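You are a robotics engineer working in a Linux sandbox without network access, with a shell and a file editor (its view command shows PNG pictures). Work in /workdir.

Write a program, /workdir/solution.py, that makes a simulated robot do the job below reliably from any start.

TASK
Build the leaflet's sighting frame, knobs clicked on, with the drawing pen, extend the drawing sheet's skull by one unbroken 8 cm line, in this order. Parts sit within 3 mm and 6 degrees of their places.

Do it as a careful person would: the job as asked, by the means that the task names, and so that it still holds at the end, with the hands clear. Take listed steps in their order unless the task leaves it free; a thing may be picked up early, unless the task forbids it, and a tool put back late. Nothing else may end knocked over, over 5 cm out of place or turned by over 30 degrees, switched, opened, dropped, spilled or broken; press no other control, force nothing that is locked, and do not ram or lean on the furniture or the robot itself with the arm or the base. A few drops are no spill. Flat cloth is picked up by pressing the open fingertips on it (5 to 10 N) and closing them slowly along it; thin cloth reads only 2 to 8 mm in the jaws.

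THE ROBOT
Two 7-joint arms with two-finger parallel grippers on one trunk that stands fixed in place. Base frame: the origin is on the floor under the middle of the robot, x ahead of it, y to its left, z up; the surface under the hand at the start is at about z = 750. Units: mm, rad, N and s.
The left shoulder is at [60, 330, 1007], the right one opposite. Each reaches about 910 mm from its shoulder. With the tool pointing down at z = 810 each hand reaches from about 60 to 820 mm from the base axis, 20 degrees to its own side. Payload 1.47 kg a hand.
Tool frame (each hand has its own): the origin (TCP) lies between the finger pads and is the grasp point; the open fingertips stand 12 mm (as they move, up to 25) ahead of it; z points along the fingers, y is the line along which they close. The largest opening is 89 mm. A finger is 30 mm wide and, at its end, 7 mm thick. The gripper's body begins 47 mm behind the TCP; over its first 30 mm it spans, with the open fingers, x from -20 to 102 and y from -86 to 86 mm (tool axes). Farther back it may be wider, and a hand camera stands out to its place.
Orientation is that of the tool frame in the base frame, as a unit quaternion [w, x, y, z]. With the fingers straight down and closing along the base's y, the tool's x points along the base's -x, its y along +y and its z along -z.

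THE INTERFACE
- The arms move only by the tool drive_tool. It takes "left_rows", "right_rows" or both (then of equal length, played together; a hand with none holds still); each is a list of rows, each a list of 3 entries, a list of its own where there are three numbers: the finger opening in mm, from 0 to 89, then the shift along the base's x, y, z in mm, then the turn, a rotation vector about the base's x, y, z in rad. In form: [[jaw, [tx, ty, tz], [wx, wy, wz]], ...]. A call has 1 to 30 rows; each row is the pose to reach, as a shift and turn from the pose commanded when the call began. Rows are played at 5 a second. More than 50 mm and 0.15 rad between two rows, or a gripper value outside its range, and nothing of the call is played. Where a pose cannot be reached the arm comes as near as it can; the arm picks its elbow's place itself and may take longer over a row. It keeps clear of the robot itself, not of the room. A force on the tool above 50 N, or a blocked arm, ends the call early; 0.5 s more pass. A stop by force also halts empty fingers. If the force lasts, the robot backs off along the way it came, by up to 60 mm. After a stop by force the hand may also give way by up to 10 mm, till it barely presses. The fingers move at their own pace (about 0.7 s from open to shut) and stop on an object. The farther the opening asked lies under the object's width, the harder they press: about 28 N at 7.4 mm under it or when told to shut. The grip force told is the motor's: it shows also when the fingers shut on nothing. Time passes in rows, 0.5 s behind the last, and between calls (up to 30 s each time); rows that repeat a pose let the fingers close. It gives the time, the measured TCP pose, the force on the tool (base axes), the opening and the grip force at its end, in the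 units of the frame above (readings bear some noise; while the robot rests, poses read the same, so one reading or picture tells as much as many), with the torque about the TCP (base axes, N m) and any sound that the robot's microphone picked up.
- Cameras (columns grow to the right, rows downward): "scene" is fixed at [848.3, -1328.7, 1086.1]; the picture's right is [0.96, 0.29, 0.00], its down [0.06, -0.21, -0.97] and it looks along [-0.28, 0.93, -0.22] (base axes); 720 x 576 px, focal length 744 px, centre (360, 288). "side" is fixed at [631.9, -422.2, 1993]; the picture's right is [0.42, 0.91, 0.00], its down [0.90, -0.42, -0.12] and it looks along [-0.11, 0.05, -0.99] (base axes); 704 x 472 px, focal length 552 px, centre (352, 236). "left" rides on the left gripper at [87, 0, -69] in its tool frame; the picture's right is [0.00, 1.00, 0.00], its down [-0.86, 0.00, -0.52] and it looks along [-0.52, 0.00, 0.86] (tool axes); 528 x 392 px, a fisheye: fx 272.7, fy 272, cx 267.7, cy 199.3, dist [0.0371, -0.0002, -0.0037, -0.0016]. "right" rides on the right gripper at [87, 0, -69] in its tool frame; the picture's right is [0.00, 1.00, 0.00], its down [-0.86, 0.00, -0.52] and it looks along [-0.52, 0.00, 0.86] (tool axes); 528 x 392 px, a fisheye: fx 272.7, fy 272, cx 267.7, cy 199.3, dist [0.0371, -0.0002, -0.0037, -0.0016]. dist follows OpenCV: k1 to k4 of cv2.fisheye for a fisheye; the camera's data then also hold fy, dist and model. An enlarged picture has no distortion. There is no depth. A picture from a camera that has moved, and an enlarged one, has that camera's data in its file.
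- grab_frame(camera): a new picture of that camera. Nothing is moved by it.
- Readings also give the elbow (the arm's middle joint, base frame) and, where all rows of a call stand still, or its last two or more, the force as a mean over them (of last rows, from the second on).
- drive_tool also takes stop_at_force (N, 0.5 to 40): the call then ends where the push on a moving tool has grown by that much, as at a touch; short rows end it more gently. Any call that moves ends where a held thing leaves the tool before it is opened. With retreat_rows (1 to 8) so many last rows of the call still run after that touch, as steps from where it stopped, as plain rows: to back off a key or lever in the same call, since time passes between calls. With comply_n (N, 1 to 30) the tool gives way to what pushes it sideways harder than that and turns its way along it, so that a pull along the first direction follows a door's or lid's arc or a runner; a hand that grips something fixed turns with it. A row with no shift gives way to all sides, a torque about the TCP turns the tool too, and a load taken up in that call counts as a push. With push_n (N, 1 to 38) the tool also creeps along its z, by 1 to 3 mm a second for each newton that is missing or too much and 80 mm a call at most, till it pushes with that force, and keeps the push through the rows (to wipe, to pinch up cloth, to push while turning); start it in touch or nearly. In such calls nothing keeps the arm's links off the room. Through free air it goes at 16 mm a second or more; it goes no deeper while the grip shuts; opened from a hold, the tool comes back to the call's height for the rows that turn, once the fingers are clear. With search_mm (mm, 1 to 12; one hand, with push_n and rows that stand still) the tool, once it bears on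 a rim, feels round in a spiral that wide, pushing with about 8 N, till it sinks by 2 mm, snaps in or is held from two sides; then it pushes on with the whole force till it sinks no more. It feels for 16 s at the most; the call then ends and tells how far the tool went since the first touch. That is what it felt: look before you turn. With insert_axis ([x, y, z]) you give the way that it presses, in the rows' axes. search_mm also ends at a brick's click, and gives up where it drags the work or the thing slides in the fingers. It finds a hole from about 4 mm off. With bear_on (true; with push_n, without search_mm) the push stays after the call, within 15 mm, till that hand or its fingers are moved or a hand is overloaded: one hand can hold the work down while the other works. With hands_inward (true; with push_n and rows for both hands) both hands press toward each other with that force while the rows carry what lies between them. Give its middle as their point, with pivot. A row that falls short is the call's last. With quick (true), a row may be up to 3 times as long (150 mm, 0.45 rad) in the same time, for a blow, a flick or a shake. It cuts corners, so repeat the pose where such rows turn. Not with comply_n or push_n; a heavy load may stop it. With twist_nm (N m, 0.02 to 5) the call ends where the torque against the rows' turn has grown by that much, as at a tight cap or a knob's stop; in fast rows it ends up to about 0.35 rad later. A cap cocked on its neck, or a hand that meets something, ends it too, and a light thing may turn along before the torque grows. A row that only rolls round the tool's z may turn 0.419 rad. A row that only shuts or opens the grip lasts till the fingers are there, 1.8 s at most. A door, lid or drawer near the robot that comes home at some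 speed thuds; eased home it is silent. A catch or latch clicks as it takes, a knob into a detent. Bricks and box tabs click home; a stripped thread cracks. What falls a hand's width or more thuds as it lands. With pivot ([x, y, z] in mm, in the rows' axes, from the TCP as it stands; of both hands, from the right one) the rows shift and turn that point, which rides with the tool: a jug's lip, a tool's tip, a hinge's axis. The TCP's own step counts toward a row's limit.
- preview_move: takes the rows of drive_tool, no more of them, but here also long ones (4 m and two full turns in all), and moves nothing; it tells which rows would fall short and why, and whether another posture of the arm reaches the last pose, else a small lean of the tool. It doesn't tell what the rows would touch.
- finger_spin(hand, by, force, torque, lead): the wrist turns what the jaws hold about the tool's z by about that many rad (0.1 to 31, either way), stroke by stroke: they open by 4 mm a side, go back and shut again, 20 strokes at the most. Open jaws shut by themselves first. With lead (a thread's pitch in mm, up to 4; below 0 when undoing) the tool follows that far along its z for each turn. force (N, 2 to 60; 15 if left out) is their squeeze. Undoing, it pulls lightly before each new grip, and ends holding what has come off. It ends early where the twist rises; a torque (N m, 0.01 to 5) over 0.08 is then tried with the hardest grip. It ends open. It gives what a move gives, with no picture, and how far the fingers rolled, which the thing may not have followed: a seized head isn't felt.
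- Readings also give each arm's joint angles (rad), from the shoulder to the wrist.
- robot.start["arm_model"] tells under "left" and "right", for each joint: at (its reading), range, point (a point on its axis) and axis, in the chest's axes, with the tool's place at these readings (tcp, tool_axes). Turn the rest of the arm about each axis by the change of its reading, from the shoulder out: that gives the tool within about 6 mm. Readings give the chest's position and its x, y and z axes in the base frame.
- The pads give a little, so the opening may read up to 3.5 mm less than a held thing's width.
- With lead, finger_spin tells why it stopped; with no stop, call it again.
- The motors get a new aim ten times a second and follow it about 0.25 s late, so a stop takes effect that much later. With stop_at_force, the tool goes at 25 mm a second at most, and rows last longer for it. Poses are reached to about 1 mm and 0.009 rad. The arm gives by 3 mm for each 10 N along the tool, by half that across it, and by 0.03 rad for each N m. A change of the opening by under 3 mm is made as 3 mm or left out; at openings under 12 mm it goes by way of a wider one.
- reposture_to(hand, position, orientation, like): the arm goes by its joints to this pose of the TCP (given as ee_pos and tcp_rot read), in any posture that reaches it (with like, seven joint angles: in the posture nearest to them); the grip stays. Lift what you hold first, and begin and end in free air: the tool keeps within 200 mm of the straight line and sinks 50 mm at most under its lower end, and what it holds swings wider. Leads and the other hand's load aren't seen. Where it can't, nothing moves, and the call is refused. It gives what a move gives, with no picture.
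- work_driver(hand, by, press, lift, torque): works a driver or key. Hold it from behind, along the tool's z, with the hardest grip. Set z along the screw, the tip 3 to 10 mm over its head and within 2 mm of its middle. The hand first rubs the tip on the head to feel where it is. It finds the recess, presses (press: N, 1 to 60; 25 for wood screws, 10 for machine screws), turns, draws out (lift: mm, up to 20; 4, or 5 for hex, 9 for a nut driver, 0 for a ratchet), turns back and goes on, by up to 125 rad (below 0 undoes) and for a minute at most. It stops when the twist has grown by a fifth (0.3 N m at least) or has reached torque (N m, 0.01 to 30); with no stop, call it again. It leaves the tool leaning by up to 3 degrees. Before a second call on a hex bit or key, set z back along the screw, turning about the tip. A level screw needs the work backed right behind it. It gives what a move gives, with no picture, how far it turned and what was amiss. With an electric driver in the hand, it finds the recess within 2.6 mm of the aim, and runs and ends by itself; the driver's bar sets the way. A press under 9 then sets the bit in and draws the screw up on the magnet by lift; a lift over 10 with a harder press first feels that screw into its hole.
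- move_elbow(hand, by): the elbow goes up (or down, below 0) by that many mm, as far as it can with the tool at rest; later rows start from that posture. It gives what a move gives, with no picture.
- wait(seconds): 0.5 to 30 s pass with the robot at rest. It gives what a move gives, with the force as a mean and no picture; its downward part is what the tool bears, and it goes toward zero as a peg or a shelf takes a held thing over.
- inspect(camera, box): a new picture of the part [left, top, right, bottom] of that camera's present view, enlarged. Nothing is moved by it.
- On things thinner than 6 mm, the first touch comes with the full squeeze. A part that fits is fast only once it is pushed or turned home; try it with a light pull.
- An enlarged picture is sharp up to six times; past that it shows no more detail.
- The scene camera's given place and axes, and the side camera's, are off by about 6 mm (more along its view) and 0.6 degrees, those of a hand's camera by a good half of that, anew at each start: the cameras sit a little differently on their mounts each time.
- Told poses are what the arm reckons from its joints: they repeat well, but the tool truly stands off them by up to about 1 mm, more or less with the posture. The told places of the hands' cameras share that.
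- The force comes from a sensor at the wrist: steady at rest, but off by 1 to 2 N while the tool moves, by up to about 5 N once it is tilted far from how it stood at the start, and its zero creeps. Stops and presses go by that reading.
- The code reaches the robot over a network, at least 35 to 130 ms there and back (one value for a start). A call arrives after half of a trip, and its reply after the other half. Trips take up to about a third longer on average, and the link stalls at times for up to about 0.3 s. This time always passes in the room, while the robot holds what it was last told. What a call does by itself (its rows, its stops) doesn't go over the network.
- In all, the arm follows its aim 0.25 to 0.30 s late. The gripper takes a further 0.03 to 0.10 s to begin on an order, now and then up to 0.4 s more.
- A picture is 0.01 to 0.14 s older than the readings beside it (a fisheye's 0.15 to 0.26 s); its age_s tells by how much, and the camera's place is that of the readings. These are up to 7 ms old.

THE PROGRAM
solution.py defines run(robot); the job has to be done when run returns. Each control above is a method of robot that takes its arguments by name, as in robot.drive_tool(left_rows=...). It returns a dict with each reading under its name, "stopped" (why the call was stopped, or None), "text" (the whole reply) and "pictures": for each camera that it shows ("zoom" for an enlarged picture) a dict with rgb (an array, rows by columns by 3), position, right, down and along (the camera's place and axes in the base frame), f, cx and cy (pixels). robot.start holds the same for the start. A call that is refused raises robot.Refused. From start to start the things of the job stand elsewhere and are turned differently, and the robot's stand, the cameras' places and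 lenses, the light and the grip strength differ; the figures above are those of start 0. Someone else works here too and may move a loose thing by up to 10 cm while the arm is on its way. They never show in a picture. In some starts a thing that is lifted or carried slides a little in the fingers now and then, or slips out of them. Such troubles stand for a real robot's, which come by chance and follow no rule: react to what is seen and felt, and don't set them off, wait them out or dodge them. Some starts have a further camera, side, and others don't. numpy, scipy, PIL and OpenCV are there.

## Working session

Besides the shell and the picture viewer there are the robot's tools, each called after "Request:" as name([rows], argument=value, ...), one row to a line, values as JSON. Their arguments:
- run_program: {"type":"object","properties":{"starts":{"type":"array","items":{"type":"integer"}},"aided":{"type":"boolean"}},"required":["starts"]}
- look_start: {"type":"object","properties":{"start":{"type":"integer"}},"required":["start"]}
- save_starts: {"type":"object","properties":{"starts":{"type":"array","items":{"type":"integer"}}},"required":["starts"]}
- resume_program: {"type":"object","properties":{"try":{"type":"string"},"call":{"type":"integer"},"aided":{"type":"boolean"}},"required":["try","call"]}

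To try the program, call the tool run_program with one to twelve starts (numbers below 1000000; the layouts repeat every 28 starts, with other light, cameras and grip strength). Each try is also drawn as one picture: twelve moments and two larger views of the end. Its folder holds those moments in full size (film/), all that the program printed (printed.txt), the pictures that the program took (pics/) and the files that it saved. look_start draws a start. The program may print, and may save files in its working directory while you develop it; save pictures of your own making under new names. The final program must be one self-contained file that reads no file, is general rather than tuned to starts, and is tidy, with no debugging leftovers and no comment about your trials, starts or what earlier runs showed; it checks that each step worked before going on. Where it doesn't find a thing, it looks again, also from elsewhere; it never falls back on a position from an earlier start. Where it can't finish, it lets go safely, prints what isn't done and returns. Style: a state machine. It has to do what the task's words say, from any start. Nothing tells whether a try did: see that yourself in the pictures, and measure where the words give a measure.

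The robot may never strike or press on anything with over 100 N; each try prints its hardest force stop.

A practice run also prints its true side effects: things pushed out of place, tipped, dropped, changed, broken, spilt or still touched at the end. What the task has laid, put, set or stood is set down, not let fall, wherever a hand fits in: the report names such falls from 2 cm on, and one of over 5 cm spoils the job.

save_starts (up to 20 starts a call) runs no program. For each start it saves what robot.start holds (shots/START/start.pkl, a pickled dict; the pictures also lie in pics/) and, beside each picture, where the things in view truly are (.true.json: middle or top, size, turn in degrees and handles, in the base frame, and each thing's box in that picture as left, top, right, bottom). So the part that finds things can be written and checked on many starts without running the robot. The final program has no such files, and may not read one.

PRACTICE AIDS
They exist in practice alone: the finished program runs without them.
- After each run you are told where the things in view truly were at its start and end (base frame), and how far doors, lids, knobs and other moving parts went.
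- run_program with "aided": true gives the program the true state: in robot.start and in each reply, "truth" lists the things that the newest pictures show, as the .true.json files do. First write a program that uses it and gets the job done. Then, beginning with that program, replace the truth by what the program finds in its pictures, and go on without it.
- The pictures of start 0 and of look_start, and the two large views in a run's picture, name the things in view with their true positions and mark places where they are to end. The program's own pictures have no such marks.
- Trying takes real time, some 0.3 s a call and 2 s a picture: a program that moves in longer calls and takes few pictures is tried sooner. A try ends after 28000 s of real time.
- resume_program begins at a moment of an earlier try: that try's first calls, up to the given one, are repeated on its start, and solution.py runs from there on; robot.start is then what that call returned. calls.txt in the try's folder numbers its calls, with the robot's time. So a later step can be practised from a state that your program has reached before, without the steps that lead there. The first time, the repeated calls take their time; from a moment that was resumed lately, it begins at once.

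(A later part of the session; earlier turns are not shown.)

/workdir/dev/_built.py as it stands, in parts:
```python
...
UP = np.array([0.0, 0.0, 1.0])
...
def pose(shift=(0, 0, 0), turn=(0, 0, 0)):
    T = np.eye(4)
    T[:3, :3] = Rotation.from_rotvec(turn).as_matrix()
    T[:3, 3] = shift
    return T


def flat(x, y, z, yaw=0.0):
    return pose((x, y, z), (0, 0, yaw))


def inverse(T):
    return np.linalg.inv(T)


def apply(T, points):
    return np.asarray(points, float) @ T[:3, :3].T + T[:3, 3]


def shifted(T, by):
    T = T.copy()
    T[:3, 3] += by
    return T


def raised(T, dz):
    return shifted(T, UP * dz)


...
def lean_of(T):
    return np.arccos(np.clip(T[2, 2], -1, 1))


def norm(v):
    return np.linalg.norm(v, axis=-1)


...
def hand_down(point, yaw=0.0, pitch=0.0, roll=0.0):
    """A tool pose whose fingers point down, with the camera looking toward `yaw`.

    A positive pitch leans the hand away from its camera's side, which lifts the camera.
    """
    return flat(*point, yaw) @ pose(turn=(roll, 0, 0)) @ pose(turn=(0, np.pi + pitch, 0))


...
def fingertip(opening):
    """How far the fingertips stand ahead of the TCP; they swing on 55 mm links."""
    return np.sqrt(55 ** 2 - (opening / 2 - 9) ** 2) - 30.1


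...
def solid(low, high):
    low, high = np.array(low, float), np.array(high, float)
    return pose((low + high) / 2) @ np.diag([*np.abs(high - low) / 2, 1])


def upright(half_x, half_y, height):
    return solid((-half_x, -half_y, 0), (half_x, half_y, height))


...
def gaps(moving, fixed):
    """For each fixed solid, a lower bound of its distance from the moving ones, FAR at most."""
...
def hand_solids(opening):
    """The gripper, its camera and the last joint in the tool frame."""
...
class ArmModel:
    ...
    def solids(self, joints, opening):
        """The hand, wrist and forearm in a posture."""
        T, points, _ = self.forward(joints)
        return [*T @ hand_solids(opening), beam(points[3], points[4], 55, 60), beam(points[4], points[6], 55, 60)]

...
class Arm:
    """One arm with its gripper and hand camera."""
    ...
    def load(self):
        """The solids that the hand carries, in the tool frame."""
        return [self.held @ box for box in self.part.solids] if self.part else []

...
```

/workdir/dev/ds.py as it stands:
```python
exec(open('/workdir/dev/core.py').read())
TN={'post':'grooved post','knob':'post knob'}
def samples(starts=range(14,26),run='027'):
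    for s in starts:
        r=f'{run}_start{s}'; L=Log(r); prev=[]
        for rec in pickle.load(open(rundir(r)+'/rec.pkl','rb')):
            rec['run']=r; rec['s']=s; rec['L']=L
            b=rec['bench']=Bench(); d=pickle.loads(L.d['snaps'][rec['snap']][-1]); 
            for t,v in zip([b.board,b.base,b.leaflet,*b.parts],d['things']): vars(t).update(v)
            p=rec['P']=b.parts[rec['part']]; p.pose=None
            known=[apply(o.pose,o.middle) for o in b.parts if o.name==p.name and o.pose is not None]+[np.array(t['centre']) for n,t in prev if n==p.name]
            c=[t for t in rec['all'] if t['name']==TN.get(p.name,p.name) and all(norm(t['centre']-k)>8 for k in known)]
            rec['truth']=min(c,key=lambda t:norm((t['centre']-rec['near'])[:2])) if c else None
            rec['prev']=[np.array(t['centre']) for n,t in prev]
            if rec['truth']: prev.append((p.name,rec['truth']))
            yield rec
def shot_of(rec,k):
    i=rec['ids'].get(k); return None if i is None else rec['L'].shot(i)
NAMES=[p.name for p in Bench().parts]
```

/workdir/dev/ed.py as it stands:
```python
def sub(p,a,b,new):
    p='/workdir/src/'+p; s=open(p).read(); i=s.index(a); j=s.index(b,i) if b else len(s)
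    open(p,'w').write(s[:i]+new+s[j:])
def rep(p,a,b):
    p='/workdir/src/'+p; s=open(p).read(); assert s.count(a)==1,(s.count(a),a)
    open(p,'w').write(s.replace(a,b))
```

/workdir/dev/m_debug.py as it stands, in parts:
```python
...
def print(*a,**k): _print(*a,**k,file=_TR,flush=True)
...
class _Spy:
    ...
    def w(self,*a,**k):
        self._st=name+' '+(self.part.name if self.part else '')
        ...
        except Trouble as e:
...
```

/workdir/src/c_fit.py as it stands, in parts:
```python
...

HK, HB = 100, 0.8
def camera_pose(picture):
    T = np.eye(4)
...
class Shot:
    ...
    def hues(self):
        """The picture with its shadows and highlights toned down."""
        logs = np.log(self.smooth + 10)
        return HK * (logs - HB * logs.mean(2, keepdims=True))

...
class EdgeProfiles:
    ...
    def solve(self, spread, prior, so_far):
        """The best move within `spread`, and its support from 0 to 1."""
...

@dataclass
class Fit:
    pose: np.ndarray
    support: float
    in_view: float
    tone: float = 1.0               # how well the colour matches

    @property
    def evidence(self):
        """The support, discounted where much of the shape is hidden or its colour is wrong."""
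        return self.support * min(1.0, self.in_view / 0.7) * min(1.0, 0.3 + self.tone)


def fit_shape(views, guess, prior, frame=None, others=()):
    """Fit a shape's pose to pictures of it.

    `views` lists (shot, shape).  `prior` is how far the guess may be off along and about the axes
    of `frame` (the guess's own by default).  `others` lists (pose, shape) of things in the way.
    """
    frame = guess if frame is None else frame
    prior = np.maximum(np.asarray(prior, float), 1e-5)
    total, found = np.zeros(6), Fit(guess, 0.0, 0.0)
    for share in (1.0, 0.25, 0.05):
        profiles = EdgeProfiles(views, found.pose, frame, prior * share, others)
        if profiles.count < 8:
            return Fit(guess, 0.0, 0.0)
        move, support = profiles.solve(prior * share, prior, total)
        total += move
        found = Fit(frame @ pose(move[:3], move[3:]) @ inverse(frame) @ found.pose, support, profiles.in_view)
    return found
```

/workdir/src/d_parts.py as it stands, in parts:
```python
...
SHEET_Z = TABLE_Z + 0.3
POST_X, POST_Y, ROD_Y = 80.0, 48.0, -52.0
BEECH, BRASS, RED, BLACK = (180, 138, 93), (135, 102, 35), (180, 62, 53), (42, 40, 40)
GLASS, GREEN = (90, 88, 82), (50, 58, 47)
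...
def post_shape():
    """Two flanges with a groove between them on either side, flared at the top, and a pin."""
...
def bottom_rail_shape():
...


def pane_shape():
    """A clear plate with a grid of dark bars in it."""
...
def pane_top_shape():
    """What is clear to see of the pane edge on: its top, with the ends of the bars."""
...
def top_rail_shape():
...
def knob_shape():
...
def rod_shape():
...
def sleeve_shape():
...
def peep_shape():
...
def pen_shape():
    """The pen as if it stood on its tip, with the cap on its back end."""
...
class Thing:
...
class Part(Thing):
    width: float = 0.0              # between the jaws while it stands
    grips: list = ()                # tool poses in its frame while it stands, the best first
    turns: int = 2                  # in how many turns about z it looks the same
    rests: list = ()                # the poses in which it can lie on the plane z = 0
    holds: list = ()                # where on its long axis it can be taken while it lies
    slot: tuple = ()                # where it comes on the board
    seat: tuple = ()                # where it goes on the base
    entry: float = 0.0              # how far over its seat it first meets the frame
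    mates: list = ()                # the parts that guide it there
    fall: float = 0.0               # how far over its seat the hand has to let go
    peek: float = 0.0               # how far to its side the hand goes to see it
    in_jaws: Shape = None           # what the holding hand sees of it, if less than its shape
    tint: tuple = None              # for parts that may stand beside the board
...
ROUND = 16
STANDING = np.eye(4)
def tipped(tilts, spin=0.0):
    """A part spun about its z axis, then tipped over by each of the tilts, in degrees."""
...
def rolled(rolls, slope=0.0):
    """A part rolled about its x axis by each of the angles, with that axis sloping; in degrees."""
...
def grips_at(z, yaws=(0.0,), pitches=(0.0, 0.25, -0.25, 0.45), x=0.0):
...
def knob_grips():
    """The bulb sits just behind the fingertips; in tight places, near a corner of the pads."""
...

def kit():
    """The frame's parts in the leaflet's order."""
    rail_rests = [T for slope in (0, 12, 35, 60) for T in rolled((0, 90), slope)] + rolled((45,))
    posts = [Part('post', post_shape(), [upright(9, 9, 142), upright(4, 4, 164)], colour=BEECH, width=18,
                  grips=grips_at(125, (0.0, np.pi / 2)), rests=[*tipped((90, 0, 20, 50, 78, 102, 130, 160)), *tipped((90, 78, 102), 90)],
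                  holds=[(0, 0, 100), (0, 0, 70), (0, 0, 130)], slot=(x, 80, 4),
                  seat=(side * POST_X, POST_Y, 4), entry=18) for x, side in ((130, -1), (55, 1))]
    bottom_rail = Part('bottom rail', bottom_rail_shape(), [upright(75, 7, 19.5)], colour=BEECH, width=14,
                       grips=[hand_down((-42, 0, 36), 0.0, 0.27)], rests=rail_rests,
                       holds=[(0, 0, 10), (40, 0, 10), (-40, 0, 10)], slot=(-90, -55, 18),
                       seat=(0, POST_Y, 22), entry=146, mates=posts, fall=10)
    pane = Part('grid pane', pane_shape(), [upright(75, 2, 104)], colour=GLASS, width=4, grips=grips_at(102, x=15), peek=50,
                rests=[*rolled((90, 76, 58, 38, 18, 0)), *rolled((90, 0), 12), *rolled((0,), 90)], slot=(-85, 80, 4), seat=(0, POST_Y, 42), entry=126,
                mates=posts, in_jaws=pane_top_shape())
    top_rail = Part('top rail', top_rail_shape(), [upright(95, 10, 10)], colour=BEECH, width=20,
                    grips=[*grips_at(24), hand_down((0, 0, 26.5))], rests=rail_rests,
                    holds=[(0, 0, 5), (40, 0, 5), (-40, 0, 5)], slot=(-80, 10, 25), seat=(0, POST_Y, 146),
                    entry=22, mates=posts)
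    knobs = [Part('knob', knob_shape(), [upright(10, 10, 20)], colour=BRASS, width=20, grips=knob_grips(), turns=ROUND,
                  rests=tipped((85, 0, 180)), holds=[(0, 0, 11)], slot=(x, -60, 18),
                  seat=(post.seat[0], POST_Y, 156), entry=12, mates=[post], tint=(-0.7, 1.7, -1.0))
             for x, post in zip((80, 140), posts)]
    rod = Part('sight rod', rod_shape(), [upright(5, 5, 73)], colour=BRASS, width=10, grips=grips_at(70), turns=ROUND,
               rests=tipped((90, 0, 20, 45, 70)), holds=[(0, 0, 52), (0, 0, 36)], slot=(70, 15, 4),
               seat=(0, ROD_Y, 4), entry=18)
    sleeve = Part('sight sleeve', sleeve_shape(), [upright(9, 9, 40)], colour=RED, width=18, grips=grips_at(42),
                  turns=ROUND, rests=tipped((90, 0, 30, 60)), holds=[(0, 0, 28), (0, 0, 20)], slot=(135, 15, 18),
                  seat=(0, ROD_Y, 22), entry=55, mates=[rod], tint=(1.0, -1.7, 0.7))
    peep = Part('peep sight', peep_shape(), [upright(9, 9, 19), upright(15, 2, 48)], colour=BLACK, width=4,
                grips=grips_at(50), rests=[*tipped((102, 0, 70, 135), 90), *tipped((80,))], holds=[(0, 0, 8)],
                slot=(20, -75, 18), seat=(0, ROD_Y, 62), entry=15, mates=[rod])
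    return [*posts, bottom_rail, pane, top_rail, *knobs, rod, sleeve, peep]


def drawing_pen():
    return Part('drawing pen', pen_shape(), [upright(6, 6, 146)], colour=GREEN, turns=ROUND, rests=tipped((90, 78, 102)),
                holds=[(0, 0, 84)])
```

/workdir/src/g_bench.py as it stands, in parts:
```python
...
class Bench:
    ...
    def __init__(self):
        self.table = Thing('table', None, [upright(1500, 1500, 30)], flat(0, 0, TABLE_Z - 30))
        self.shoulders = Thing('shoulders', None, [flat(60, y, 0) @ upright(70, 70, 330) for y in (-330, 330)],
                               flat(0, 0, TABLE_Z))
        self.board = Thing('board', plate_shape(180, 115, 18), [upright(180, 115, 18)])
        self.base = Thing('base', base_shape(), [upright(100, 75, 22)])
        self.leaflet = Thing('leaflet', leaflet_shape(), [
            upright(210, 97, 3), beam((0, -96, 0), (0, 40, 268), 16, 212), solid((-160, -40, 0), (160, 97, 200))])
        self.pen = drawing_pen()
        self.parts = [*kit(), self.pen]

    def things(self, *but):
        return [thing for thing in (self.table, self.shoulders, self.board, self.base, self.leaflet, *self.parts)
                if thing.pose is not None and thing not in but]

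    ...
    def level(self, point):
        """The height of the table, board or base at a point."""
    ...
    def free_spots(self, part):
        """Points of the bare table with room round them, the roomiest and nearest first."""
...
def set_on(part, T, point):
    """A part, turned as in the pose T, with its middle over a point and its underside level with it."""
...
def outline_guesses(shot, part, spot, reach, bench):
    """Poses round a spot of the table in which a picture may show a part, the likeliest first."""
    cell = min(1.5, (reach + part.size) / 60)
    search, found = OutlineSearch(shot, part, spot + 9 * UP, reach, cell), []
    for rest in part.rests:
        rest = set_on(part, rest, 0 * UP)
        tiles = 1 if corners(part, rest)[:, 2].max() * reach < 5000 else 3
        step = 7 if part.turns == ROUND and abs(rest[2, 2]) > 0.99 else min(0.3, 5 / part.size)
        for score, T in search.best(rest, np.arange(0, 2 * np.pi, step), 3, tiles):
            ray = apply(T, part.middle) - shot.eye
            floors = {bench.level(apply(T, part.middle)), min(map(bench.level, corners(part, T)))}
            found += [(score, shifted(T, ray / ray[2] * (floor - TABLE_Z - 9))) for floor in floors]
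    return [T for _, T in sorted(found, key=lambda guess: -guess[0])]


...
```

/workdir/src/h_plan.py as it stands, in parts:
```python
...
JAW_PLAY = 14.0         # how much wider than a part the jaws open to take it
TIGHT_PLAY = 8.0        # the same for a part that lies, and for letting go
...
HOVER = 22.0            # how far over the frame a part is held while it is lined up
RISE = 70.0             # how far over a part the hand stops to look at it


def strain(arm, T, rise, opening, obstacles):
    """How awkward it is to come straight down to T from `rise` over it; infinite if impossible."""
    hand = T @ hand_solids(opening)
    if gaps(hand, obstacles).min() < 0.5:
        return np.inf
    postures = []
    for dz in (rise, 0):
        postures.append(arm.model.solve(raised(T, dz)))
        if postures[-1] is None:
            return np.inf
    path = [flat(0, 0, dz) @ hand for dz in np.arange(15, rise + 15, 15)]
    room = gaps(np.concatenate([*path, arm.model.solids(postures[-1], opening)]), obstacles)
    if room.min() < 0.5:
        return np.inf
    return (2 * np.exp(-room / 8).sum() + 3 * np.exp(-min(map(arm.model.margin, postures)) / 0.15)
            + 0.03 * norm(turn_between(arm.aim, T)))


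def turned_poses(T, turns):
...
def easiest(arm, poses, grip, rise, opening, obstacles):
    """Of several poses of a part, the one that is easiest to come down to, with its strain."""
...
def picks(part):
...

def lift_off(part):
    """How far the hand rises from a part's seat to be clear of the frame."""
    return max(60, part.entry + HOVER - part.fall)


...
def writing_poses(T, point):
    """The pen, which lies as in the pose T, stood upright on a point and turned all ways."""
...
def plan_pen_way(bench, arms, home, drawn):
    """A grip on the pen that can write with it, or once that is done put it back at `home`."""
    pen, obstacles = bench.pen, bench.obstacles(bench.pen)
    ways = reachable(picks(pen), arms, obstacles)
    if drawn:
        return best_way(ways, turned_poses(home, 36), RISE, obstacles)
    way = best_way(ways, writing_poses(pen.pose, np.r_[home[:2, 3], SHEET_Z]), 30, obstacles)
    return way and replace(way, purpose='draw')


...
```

View /workdir/m.png

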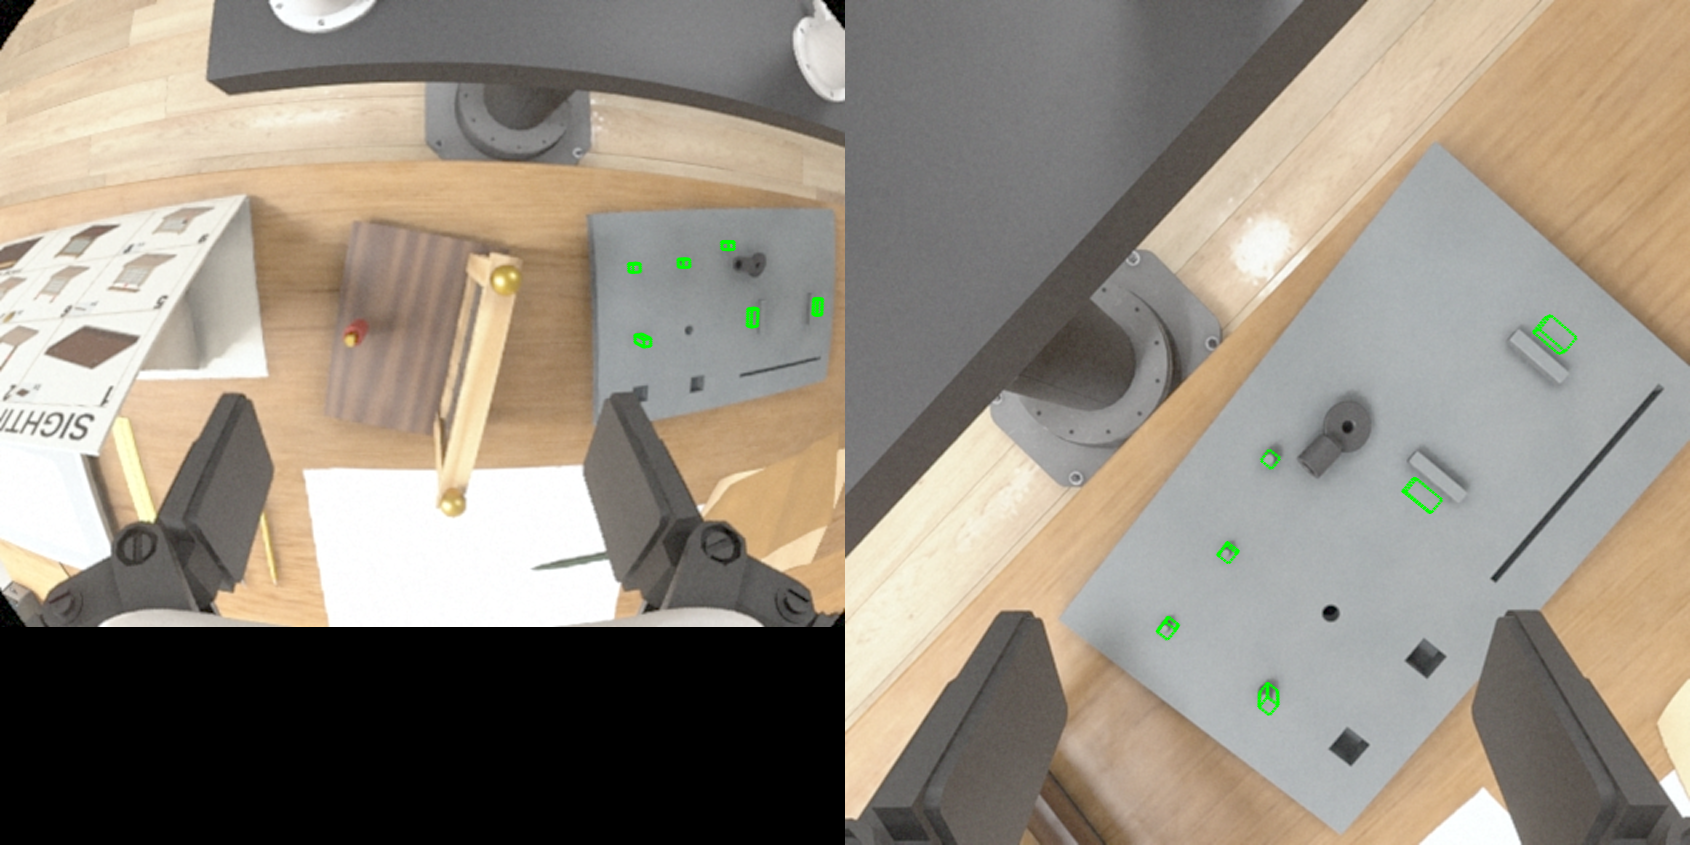

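```bash
cd /workdir; export OMP_NUM_THREADS=1 OPENBLAS_NUM_THREADS=1; cp -r src old/src_mid; cat > /tmp/e1.py <<'EOF'
exec(open('/workdir/dev/ed.py').read())
rep('c_fit.py','''HK, HB = 100, 0.8
''','')
rep('c_fit.py','HK * (logs - HB * logs','100 * (logs - 0.8 * logs')
rep('d_parts.py','''    rests: list = ()                # the poses in which it can lie on the plane z = 0
''','''    flips: bool = False             # whether it looks the same upside down
    rests: list = ()                # how it is turned when it lies on a level top
    leans: list = ()                # and when it stands or is propped up
''')
sub('d_parts.py','def kit():',None,'''def kit():
    """The frame's parts in the leaflet's order."""
    posts = [Part('post', post_shape(), [upright(9, 9, 142), upright(4, 4, 164)], colour=BEECH, width=18,
                  grips=grips_at(125, (0.0, np.pi / 2)), rests=[*tipped((90,)), *tipped((90,), 90)],
                  leans=[*tipped((0, 20, 50, 78, 102, 130, 160)), *tipped((78, 102), 90)],
                  holds=[(0, 0, z) for z in (100, 70, 130, 40)], slot=(x, 80, 4), seat=(side * POST_X, POST_Y, 4),
                  entry=18) for x, side in ((130, -1), (55, 1))]
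    rail = dict(colour=BEECH, flips=True, rests=rolled((90, 0)), mates=posts,
                leans=[*rolled((45,)), *(T for slope in (12, 35, 60) for T in rolled((0, 90), slope))])
    bottom_rail = Part('bottom rail', bottom_rail_shape(), [upright(75, 7, 19.5)], width=14,
                       grips=[hand_down((-42, 0, 36), 0.0, 0.27)], holds=[(x, 0, 10) for x in (0, 25, -25, 50, -50)],
                       slot=(-90, -55, 18), seat=(0, POST_Y, 22), entry=146, fall=10, **rail)
    pane = Part('grid pane', pane_shape(), [upright(75, 2, 104)], colour=GLASS, width=4, grips=grips_at(102, x=15),
                flips=True, leans=[*rolled((90, 76, 58, 38, 18, 0)), *rolled((90, 0), 12), *rolled((0,), 90)],
                slot=(-85, 80, 4), seat=(0, POST_Y, 42), entry=126, mates=posts, peek=50, in_jaws=pane_top_shape())
    top_rail = Part('top rail', top_rail_shape(), [upright(95, 10, 10)], width=20,
                    grips=[*grips_at(24), hand_down((0, 0, 26.5))], holds=[(x, 0, 5) for x in (0, 25, -25, 55, -55)],
                    slot=(-80, 10, 25), seat=(0, POST_Y, 146), entry=22, **rail)
    knobs = [Part('knob', knob_shape(), [upright(10, 10, 20)], colour=BRASS, width=20, grips=knob_grips(), turns=ROUND,
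                  rests=tipped((85,)), leans=tipped((0, 180)), holds=[(0, 0, 11)], slot=(x, -60, 18),
                  seat=(post.seat[0], POST_Y, 156), entry=12, mates=[post], tint=(-0.7, 1.7, -1.0))
             for x, post in zip((80, 140), posts)]
    rod = Part('sight rod', rod_shape(), [upright(5, 5, 73)], colour=BRASS, width=10, grips=grips_at(70), turns=ROUND,
               flips=True, rests=tipped((90,)), leans=tipped((0, 20, 45, 70)), holds=[(0, 0, z) for z in (52, 36, 66)],
               slot=(70, 15, 4), seat=(0, ROD_Y, 4), entry=18)
    sleeve = Part('sight sleeve', sleeve_shape(), [upright(9, 9, 40)], colour=RED, width=18, grips=grips_at(42),
                  turns=ROUND, flips=True, rests=tipped((90,)), leans=tipped((0, 30, 60)),
                  holds=[(0, 0, z) for z in (28, 20, 36)], slot=(135, 15, 18), seat=(0, ROD_Y, 22), entry=55,
                  mates=[rod], tint=(1.0, -1.7, 0.7))
    peep = Part('peep sight', peep_shape(), [upright(9, 9, 19), solid((-15, -2, 21), (15, 2, 48))], colour=BLACK,
                width=4, grips=grips_at(50), rests=tipped((102,), 90), leans=[*tipped((0, 70, 135), 90), *tipped((80,))],
                holds=[(0, 0, 8), (0, 0, 2)], slot=(20, -75, 18), seat=(0, ROD_Y, 62), entry=15, mates=[rod])
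    return [*posts, bottom_rail, pane, top_rail, *knobs, rod, sleeve, peep]


def drawing_pen():
    return Part('drawing pen', pen_shape(), [upright(6, 6, 146)], colour=GREEN, turns=ROUND, rests=tipped((90,)),
                leans=tipped((78, 102)), holds=[(0, 0, 84)])


def board_solids():
    """The board, with the pegs and supports that its parts come on."""
    pegs = [flat(x, y, 18) @ upright(4, 4, 11) for x, y in ((80, -60), (140, -60), (135, 15), (20, -75))]
    return [upright(180, 115, 18), *pegs, *(flat(x, 10, 18) @ upright(4, 18, 7) for x in (-125, -35))]


''')
rep('g_bench.py',"[upright(180, 115, 18)])","board_solids())")
rep('g_bench.py','''        self.pen = drawing_pen()
''','''        self.giver = Thing('giving hand', None, [])
        self.pen = drawing_pen()
''')
rep('g_bench.py','''        return [thing for thing in (self.table, self.shoulders, self.board, self.base, self.leaflet, *self.parts)
                if thing.pose is not None and thing not in but]''','''        fixtures = self.table, self.shoulders, self.board, self.base, self.leaflet, self.giver
        return [thing for thing in (*fixtures, *self.parts) if thing.pose is not None and thing not in but]''')
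rep('g_bench.py','for rest in part.rests:','for rest in (*part.rests, *part.leans):')
rep('h_plan.py','''    hand = T @ hand_solids(opening)
    if gaps(hand, obstacles).min() < 0.5:
        return np.inf
''','''    hand = T @ hand_solids(opening)
    if T[2, 2] > 0.3 or gaps(hand, obstacles).min() < 0.5:
        return np.inf
''')
sub('h_plan.py','@dataclass\nclass Way','def lift_off','''@dataclass
class Way:
    """How a part gets from where it is to where it goes next."""
    starts: list                    # its equivalent poses; once an arm is chosen, the best alone
    grip: np.ndarray                # the tool in its frame
    width: float
    play: float
    cost: float
    arm: Arm = None
    end: np.ndarray = None
    purpose: str = 'lay'            # or 'seat', 'present', 'drag' or 'draw'


def stands(T):
    return lean_of(T) < 0.35


def both_ends(part, T):
    """A part's pose, and its pose upside down if that looks the same; a round one is spun so that y lies level."""
    poses = [T, T @ pose(2 * part.middle, (np.pi, 0, 0))][:1 + part.flips]
    return [P @ pose(turn=UP * np.arctan2(-P[2, 1], -P[2, 0]) * (part.turns == ROUND)) for P in poses]


def standing_picks(part, T):
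    return [Way(turned_poses(P, part.turns), grip, part.width, JAW_PLAY, 0.1 * rank)
            for P in both_ends(part, T) if stands(P) for rank, grip in enumerate(part.grips)]


def low_grip(point, depth, width, yaw, pitch, roll):
    """A tool pose with `point` between the pads, whose lowest corners reach `depth` under it."""
    slope = abs(np.sin(pitch))
    aside = max(0.0, 15 - depth / (2 * slope + 1e-6))
    behind = (depth - (16 - aside) * slope) / np.cos(pitch)
    return hand_down(point, yaw, pitch, roll) @ pose((np.sign(pitch) * aside, 0, behind - fingertip(width)))


def grips_across(part, T, hold, side, pitch):
    """Picks across a part in the pose T at one of its holds, the deepest and squarest first."""
    half, axes = np.diag(part.solids[0])[:3], T[:3, :3].T
    across, upward = sorted(np.delete([0, 1, 2], np.argmax(half + UP)), key=lambda k: abs(axes[k, 2]))
    across, rolls = (1, (0.0, 0.08, -0.08, 0.15, -0.15)) if part.turns == ROUND else (across, (0.0,))
    closing, width = side * axes[across], 2 * half[across]
    starts = turned_poses(T, part.turns) if abs(T[2, 2]) > 0.999 else [T]
    for share, roll in product((1.0, 0.75, 0.5), rolls):
        depth = share * (half[upward] - 1.2 - abs(roll) * (width / 2 + TIGHT_PLAY / 2 + 7.5))
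        tool = low_grip(apply(T, hold), depth, width, np.arctan2(-closing[0], closing[1]), pitch,
                        roll + np.arcsin(closing[2]))
        if depth > 1.4:
            yield Way(starts, inverse(T) @ tool, width, TIGHT_PLAY, 1.5 - share + 0.8 * abs(pitch) + 5 * abs(roll))


def loose_picks(part, T, obstacles, pitches=(0.0, 0.15, 0.35, 0.6, 0.85, 1.1)):
    """For each hold and slant of the hand, the best pick that is clear of the part's own shape and of obstacles."""
    def is_clear(way):
        hand = way.grip @ hand_solids(way.width + way.play)
        return gaps(hand, part.solids).min() > 0.5 and any(gaps(P @ hand, obstacles).min() > 0.5 for P in way.starts)

    found = []
    for P, (rank, hold), side, pitch in product(both_ends(part, T), enumerate(part.holds), (1, -1),
                                                {*pitches, *np.negative(pitches)}):
        way = next(filter(is_clear, grips_across(part, P, hold, side, pitch)), None)
        if way and (P[2, 2] > -0.5 or not part.flips):
            found.append(replace(way, cost=way.cost + 0.2 * rank))
    return found


def reachable(ways, arms, obstacles):
    """The picks that an arm can make, the easiest first.  The first arm is preferred."""
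    found = []
    for (rank, arm), way in product(enumerate(arms), ways):
        start, cost = easiest(arm, way.starts, way.grip, RISE, way.width + way.play, obstacles)
        if cost < np.inf:
            found.append(replace(way, starts=[start], arm=arm, cost=way.cost + cost + 0.3 * rank))
    return sorted(found, key=lambda way: way.cost)


def best_way(ways, ends, rise, obstacles, purpose='lay'):
    """Of the reachable picks, the best that also reaches one of the poses `ends`; else None."""
    best = None
    for way in ways if ends else ():
        if best and way.cost > best.cost - 0.3:
            break
        end, cost = easiest(way.arm, ends, way.grip, rise, way.width + TIGHT_PLAY, obstacles)
        if way.cost + cost < (best.cost if best else np.inf):
            best = replace(way, end=end, cost=way.cost + cost, purpose=purpose)
    return best


def poses_on(spots, part, rests):
    """A part over each of the spots in each of the rests, turned all ways."""
    return [flat(*spot, yaw) @ set_on(part, rest, 0 * UP)
            for spot in spots for rest in rests for yaw in np.arange(8) * np.pi / 4]


def to_seat(bench, part, ways, obstacles):
    seats = turned_poses(raised(bench.seat(part), part.fall), part.turns)
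    return best_way(ways, seats, lift_off(part), obstacles, 'seat')


def to_stand(bench, part, ways, obstacles):
    """A way that stands a part on the bare table, unless it is too thin for that."""
    return best_way(ways, poses_on(bench.free_spots(part), part, [STANDING]), RISE, obstacles) if part.rests else None


def to_other_hand(bench, part, ways, arms, obstacles):
    """A way that holds a part up, upright, for the other hand to take it on from there."""
    ends = poses_on(MEETING_POINTS, part, [STANDING])
    for plan in (to_seat, to_stand):
        for way in ways[:12] if len(arms) == 2 else ():
            taker, opening = arms[way.arm is arms[0]], way.width + TIGHT_PLAY
            costs = [strain(way.arm, T @ way.grip, 0, opening, obstacles) for T in ends]
            for T in [ends[k] for k in np.argsort(costs)[:6] if costs[k] < 1.5]:
                around = np.array([*obstacles, *way.arm.model.solids(way.arm.model.solve(T @ way.grip), opening)])
                if plan(bench, part, reachable(standing_picks(part, T), [taker], around), obstacles):
                    return replace(way, end=T, purpose='present')
    return None


def to_lie(bench, part, ways, arms, obstacles):
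    """A way that lays a part on the bare table so that a hand can come at it from its top."""
    rests = [T for rest in part.rests for T in turned_poses(rest, 1 if part.turns == ROUND else 2)]
    ends = [raised(T, fall) for T in poses_on(bench.free_spots(part), part, rests) for fall in (0, 8)
            if reachable(loose_picks(part, T, obstacles, (1.1,)), arms, obstacles)]
    return best_way(ways, ends, RISE, obstacles)


def plan_way(bench, part, arms):
    """A way to a part's seat; else one that stands it up; else one to where that can be done; else None."""
    obstacles = bench.obstacles(part)
    ways = reachable(standing_picks(part, part.pose), arms, obstacles)
    way = to_seat(bench, part, ways, obstacles)
    if way:
        return way
    ways = sorted(ways + reachable(loose_picks(part, part.pose, obstacles), arms, obstacles), key=lambda way: way.cost)
    return (to_seat(bench, part, ways, obstacles) or stands(part.pose) and to_stand(bench, part, ways, obstacles)
            or to_other_hand(bench, part, ways, arms, obstacles) or to_stand(bench, part, ways, obstacles)
            or to_lie(bench, part, ways, arms, obstacles))


''')
rep('h_plan.py','''RISE = 70.0             # how far over a part the hand stops to look at it
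''','''RISE = 70.0             # how far over a part the hand stops to look at it
MEETING_POINTS = [(400, 0, 960), (400, 130, 900), (380, -110, 990)]
''')
rep('h_plan.py','''    ways = reachable(picks(pen), arms, obstacles)''','''    ways = reachable(loose_picks(pen, pen.pose, obstacles), arms, obstacles)''')
rep('h_plan.py','''    way = best_way(ways, writing_poses(pen.pose, np.r_[home[:2, 3], SHEET_Z]), 30, obstacles)
    return way and replace(way, purpose='draw')''','''    return best_way(ways, writing_poses(both_ends(pen, pen.pose)[0], np.r_[home[:2, 3], SHEET_Z]), 30, obstacles, 'draw')''')
EOF
python /tmp/e1.py; cat > dev/evp.py <<'EOF'
# evp.py parts : planner on the drop set, with all earlier parts seated
exec(open('/workdir/dev/ds.py').read())
import time as _t
want=set(map(int,sys.argv[1].split(','))); F=pickle.load(open('/tmp/evs_a.pkl','rb')); F.update(pickle.load(open('/tmp/evs_b.pkl','rb')))
def cases(want):
  for r in samples():
    if r['part'] not in want or (r['s'],r['part']) not in F: continue
    P=r['P']; c=np.array(r['truth']['centre']); b=r['bench']
    ok=[f for f in F[r['s'],r['part']] if norm(apply(f[0],P.middle)-c)<6]
    if not ok: continue
    T=ok[0][0]; T=shifted(T,c-apply(T,P.middle)); t=r['truth']['tilt']
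    if P.name=='knob': T=set_on(P,flat(0,0,0,r['s'])@tipped([min((0,85,180),key=lambda a:abs(a-t))])[0],np.r_[c[:2],b.level(c)])
    for q in b.parts[:r['part']]:
        q.pose=b.seat(q)
        if gaps([T@s for s in P.solids],[q.pose@s for s in q.solids]).min()<-2: q.pose=None
    class R: start=_blank(r['L'].d['start']); Refused=KeyError
    P.pose=T; yield r,b,P,[Arm(R,'right'),Arm(R,'left')]
def _blank(start):
    for c in('left','right'): start['pictures'][c]['rgb']=np.zeros((392,528,3),np.uint8)
    return start
if __name__=='__main__':
  for r,b,P,arms in cases(want):
    t0=_t.time(); w=plan_way(b,P,arms); c=apply(P.pose,P.middle)
    near=[(t.name,round(g)) for t in b.things(P,b.table) for g in [gaps([P.pose@s for s in P.solids],[t.pose@s for s in t.solids]).min()] if g<30]
    print(r['s'],P.name,'t',r['truth']['tilt'],c.round(),'|',w and f"{w.purpose} {w.arm.side} c{w.cost:.1f} lean {lean_of(w.starts[0]@w.grip@pose(turn=(np.pi,0,0))):.2f} end {w.end[:3,3].round()}",'%.0fs'%(_t.time()-t0),near if not w else '',flush=True)
EOF
(python dev/evp.py 0,1,2,4,8 > /tmp/o1 2>&1 &  python dev/evp.py 5,6,7,9 > /tmp/o2 2>&1; wait); cat /tmp/o1 /tmp/o2
```

```text
15 sight sleeve t 0 [ 431. -135.  792.] | seat left c5.0 lean 0.26 end [ 398. -236.  772.] 0s 
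16 sight sleeve t 90 [ 324. -193.  759.] | seat right c4.9 lean 0.60 end [ 448. -341.  772.] 1s 
17 sight sleeve t 90 [ 421. -102.  777.] | seat left c9.6 lean 0.15 end [ 345. -303.  772.] 2s 
18 sight sleeve t 0 [ 350. -191.  792.] | seat right c2.1 lean 0.24 end [ 425. -176.  772.] 1s 
19 sight sleeve t 0 [ 272. -119.  770.] | seat left c1.7 lean 0.03 end [ 368. -188.  772.] 1s 
20 sight sleeve t 90 [382. -90. 777.] | seat right c5.9 lean 0.60 end [ 433. -290.  772.] 3s 
21 sight sleeve t 90 [ 294. -125.  759.] | None 20s [('board', -1), ('base', 25)]
24 sight sleeve t 90 [ 373. -185.  781.] | seat left c3.2 lean 0.35 end [ 390. -191.  772.] 1s 
25 sight sleeve t 0 [ 380. -160.  792.] | seat right c8.8 lean 0.86 end [ 357. -260.  772.] 1s 
14 knob t 85 [306. 130. 778.] | seat left c12.0 lean 0.86 end [388. -67. 906.] 0s 
14 knob t 85 [528. -71. 760.] | seat left c8.4 lean 1.10 end [ 535. -129.  906.] 0s 
14 sight rod t 15 [410. 162. 797.] | seat left c0.9 lean 0.26 end [ 423. -190.  754.] 1s 
14 peep sight t 102 [446.  27. 758.] | present right c3.7 lean 0.35 end [400. 130. 900.] 0s 
15 knob t 84 [318. -22. 778.] | seat right c7.0 lean 0.00 end [ 482. -140.  906.] 0s 
15 knob t 85 [ 435. -208.  782.] | seat right c8.7 lean 1.10 end [ 510. -297.  906.] 0s 
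15 sight rod t 90 [403. -18. 773.] | seat right c4.8 lean 0.60 end [ 398. -236.  754.] 1s 
15 peep sight t 99 [ 453. -240.  780.] | None 6s [('base', -2), ('bottom rail', 11), ('grid pane', 21), ('sight rod', 27), ('sight sleeve', 22)]
16 knob t 84 [291.  -1. 778.] | seat left c7.0 lean 0.85 end [ 359. -249.  906.] 0s 
16 sight rod t 90 [397.  39. 773.] | seat right c5.7 lean 0.85 end [ 448. -341.  754.] 2s 
17 knob t 0 [360. -32. 778.] | seat right c5.4 lean 0.00 end [ 434. -211.  906.] 1s 
17 knob t 84 [ 378. -117.  778.] | seat right c11.7 lean 0.60 end [ 455. -370.  906.] 0s 
17 sight rod t 0 [435. -24. 790.] | seat right c1.0 lean 0.08 end [ 345. -303.  754.] 1s 
17 peep sight t 0 [ 346. -303.  796.] | seat left c1.1 lean 0.25 end [ 345. -303.  812.] 0s 
18 sight rod t 0 [375.  75. 790.] | seat right c0.5 lean 0.04 end [ 425. -176.  754.] 0s 
18 peep sight t 0 [ 425. -175.  796.] | seat right c0.7 lean 0.01 end [ 425. -176.  812.] 0s 
19 knob t 85 [312.  66. 778.] | seat right c7.9 lean 0.00 end [450. -89. 906.] 1s 
19 knob t 84 [ 291. -102.  760.] | seat right c9.1 lean 0.35 end [ 483. -246.  906.] 0s 
19 sight rod t 90 [ 237. -313.  755.] | lay left c5.8 lean 0.15 end [476. 434. 763.] 20s 
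19 peep sight t 102 [399.  54. 776.] | None 8s [('board', 0)]
20 knob t 0 [305. -26. 778.] | seat right c6.2 lean 0.00 end [ 336. -207.  906.] 1s 
20 sight rod t 90 [ 424. -390.  755.] | seat right c3.7 lean 0.35 end [ 433. -290.  754.] 1s 
20 peep sight t 102 [ 354. -133.  758.] | None 7s [('board', 10), ('base', 25)]
21 knob t 0 [319. -11. 778.] | seat right c5.5 lean 0.00 end [ 346. -166.  906.] 1s 
21 knob t 0 [ 398. -161.  760.] | seat left c10.1 lean 1.10 end [ 439. -295.  906.] 2s 
21 sight rod t 0 [392.  12. 790.] | seat left c0.8 lean 0.08 end [ 312. -289.  754.] 1s 
21 peep sight t 0 [295.  46. 792.] | seat left c1.9 lean 0.01 end [ 312. -289.  812.] 0s 
22 knob t 84 [361.  62. 778.] | seat right c7.2 lean 0.15 end [ 405. -306.  906.] 1s 
22 sight rod t 90 [420.  55. 773.] | seat left c4.1 lean 0.35 end [ 371. -182.  754.] 2s 
22 peep sight t 102 [ 388. -114.  758.] | seat left c7.3 lean 0.60 end [ 371. -182.  812.] 0s 
23 knob t 180 [288.  72. 778.] | None 6s [('board', 0), ('peep sight', 3)]
23 sight rod t 90 [312.  47. 773.] | seat left c6.3 lean 0.60 end [ 313. -237.  754.] 1s 
23 peep sight t 0 [280. 102. 792.] | seat left c1.9 lean 0.02 end [ 313. -237.  812.] 0s 
24 knob t 0 [387.  62. 778.] | seat right c5.4 lean 0.00 end [ 486. -106.  906.] 1s 
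24 knob t 0 [ 420. -356.  760.] | None 4s [('leaflet', 0)]
24 sight rod t 90 [427.  47. 773.] | seat right c4.2 lean 0.35 end [ 390. -191.  754.] 2s 
24 peep sight t 102 [458. -65. 758.] | None 6s [('board', 8), ('base', 7), ('post', 21)]
25 knob t 0 [302.  26. 778.] | seat right c5.3 lean 0.00 end [ 442. -164.  906.] 1s 
25 knob t 180 [ 291. -199.  760.] | None 6s [('base', 19)]
25 sight rod t 90 [345.  16. 773.] | seat right c4.9 lean 0.85 end [ 357. -260.  754.] 1s 
25 peep sight t 0 [ 358. -258.  796.] | seat left c0.9 lean 0.01 end [ 357. -260.  812.] 0s 
```

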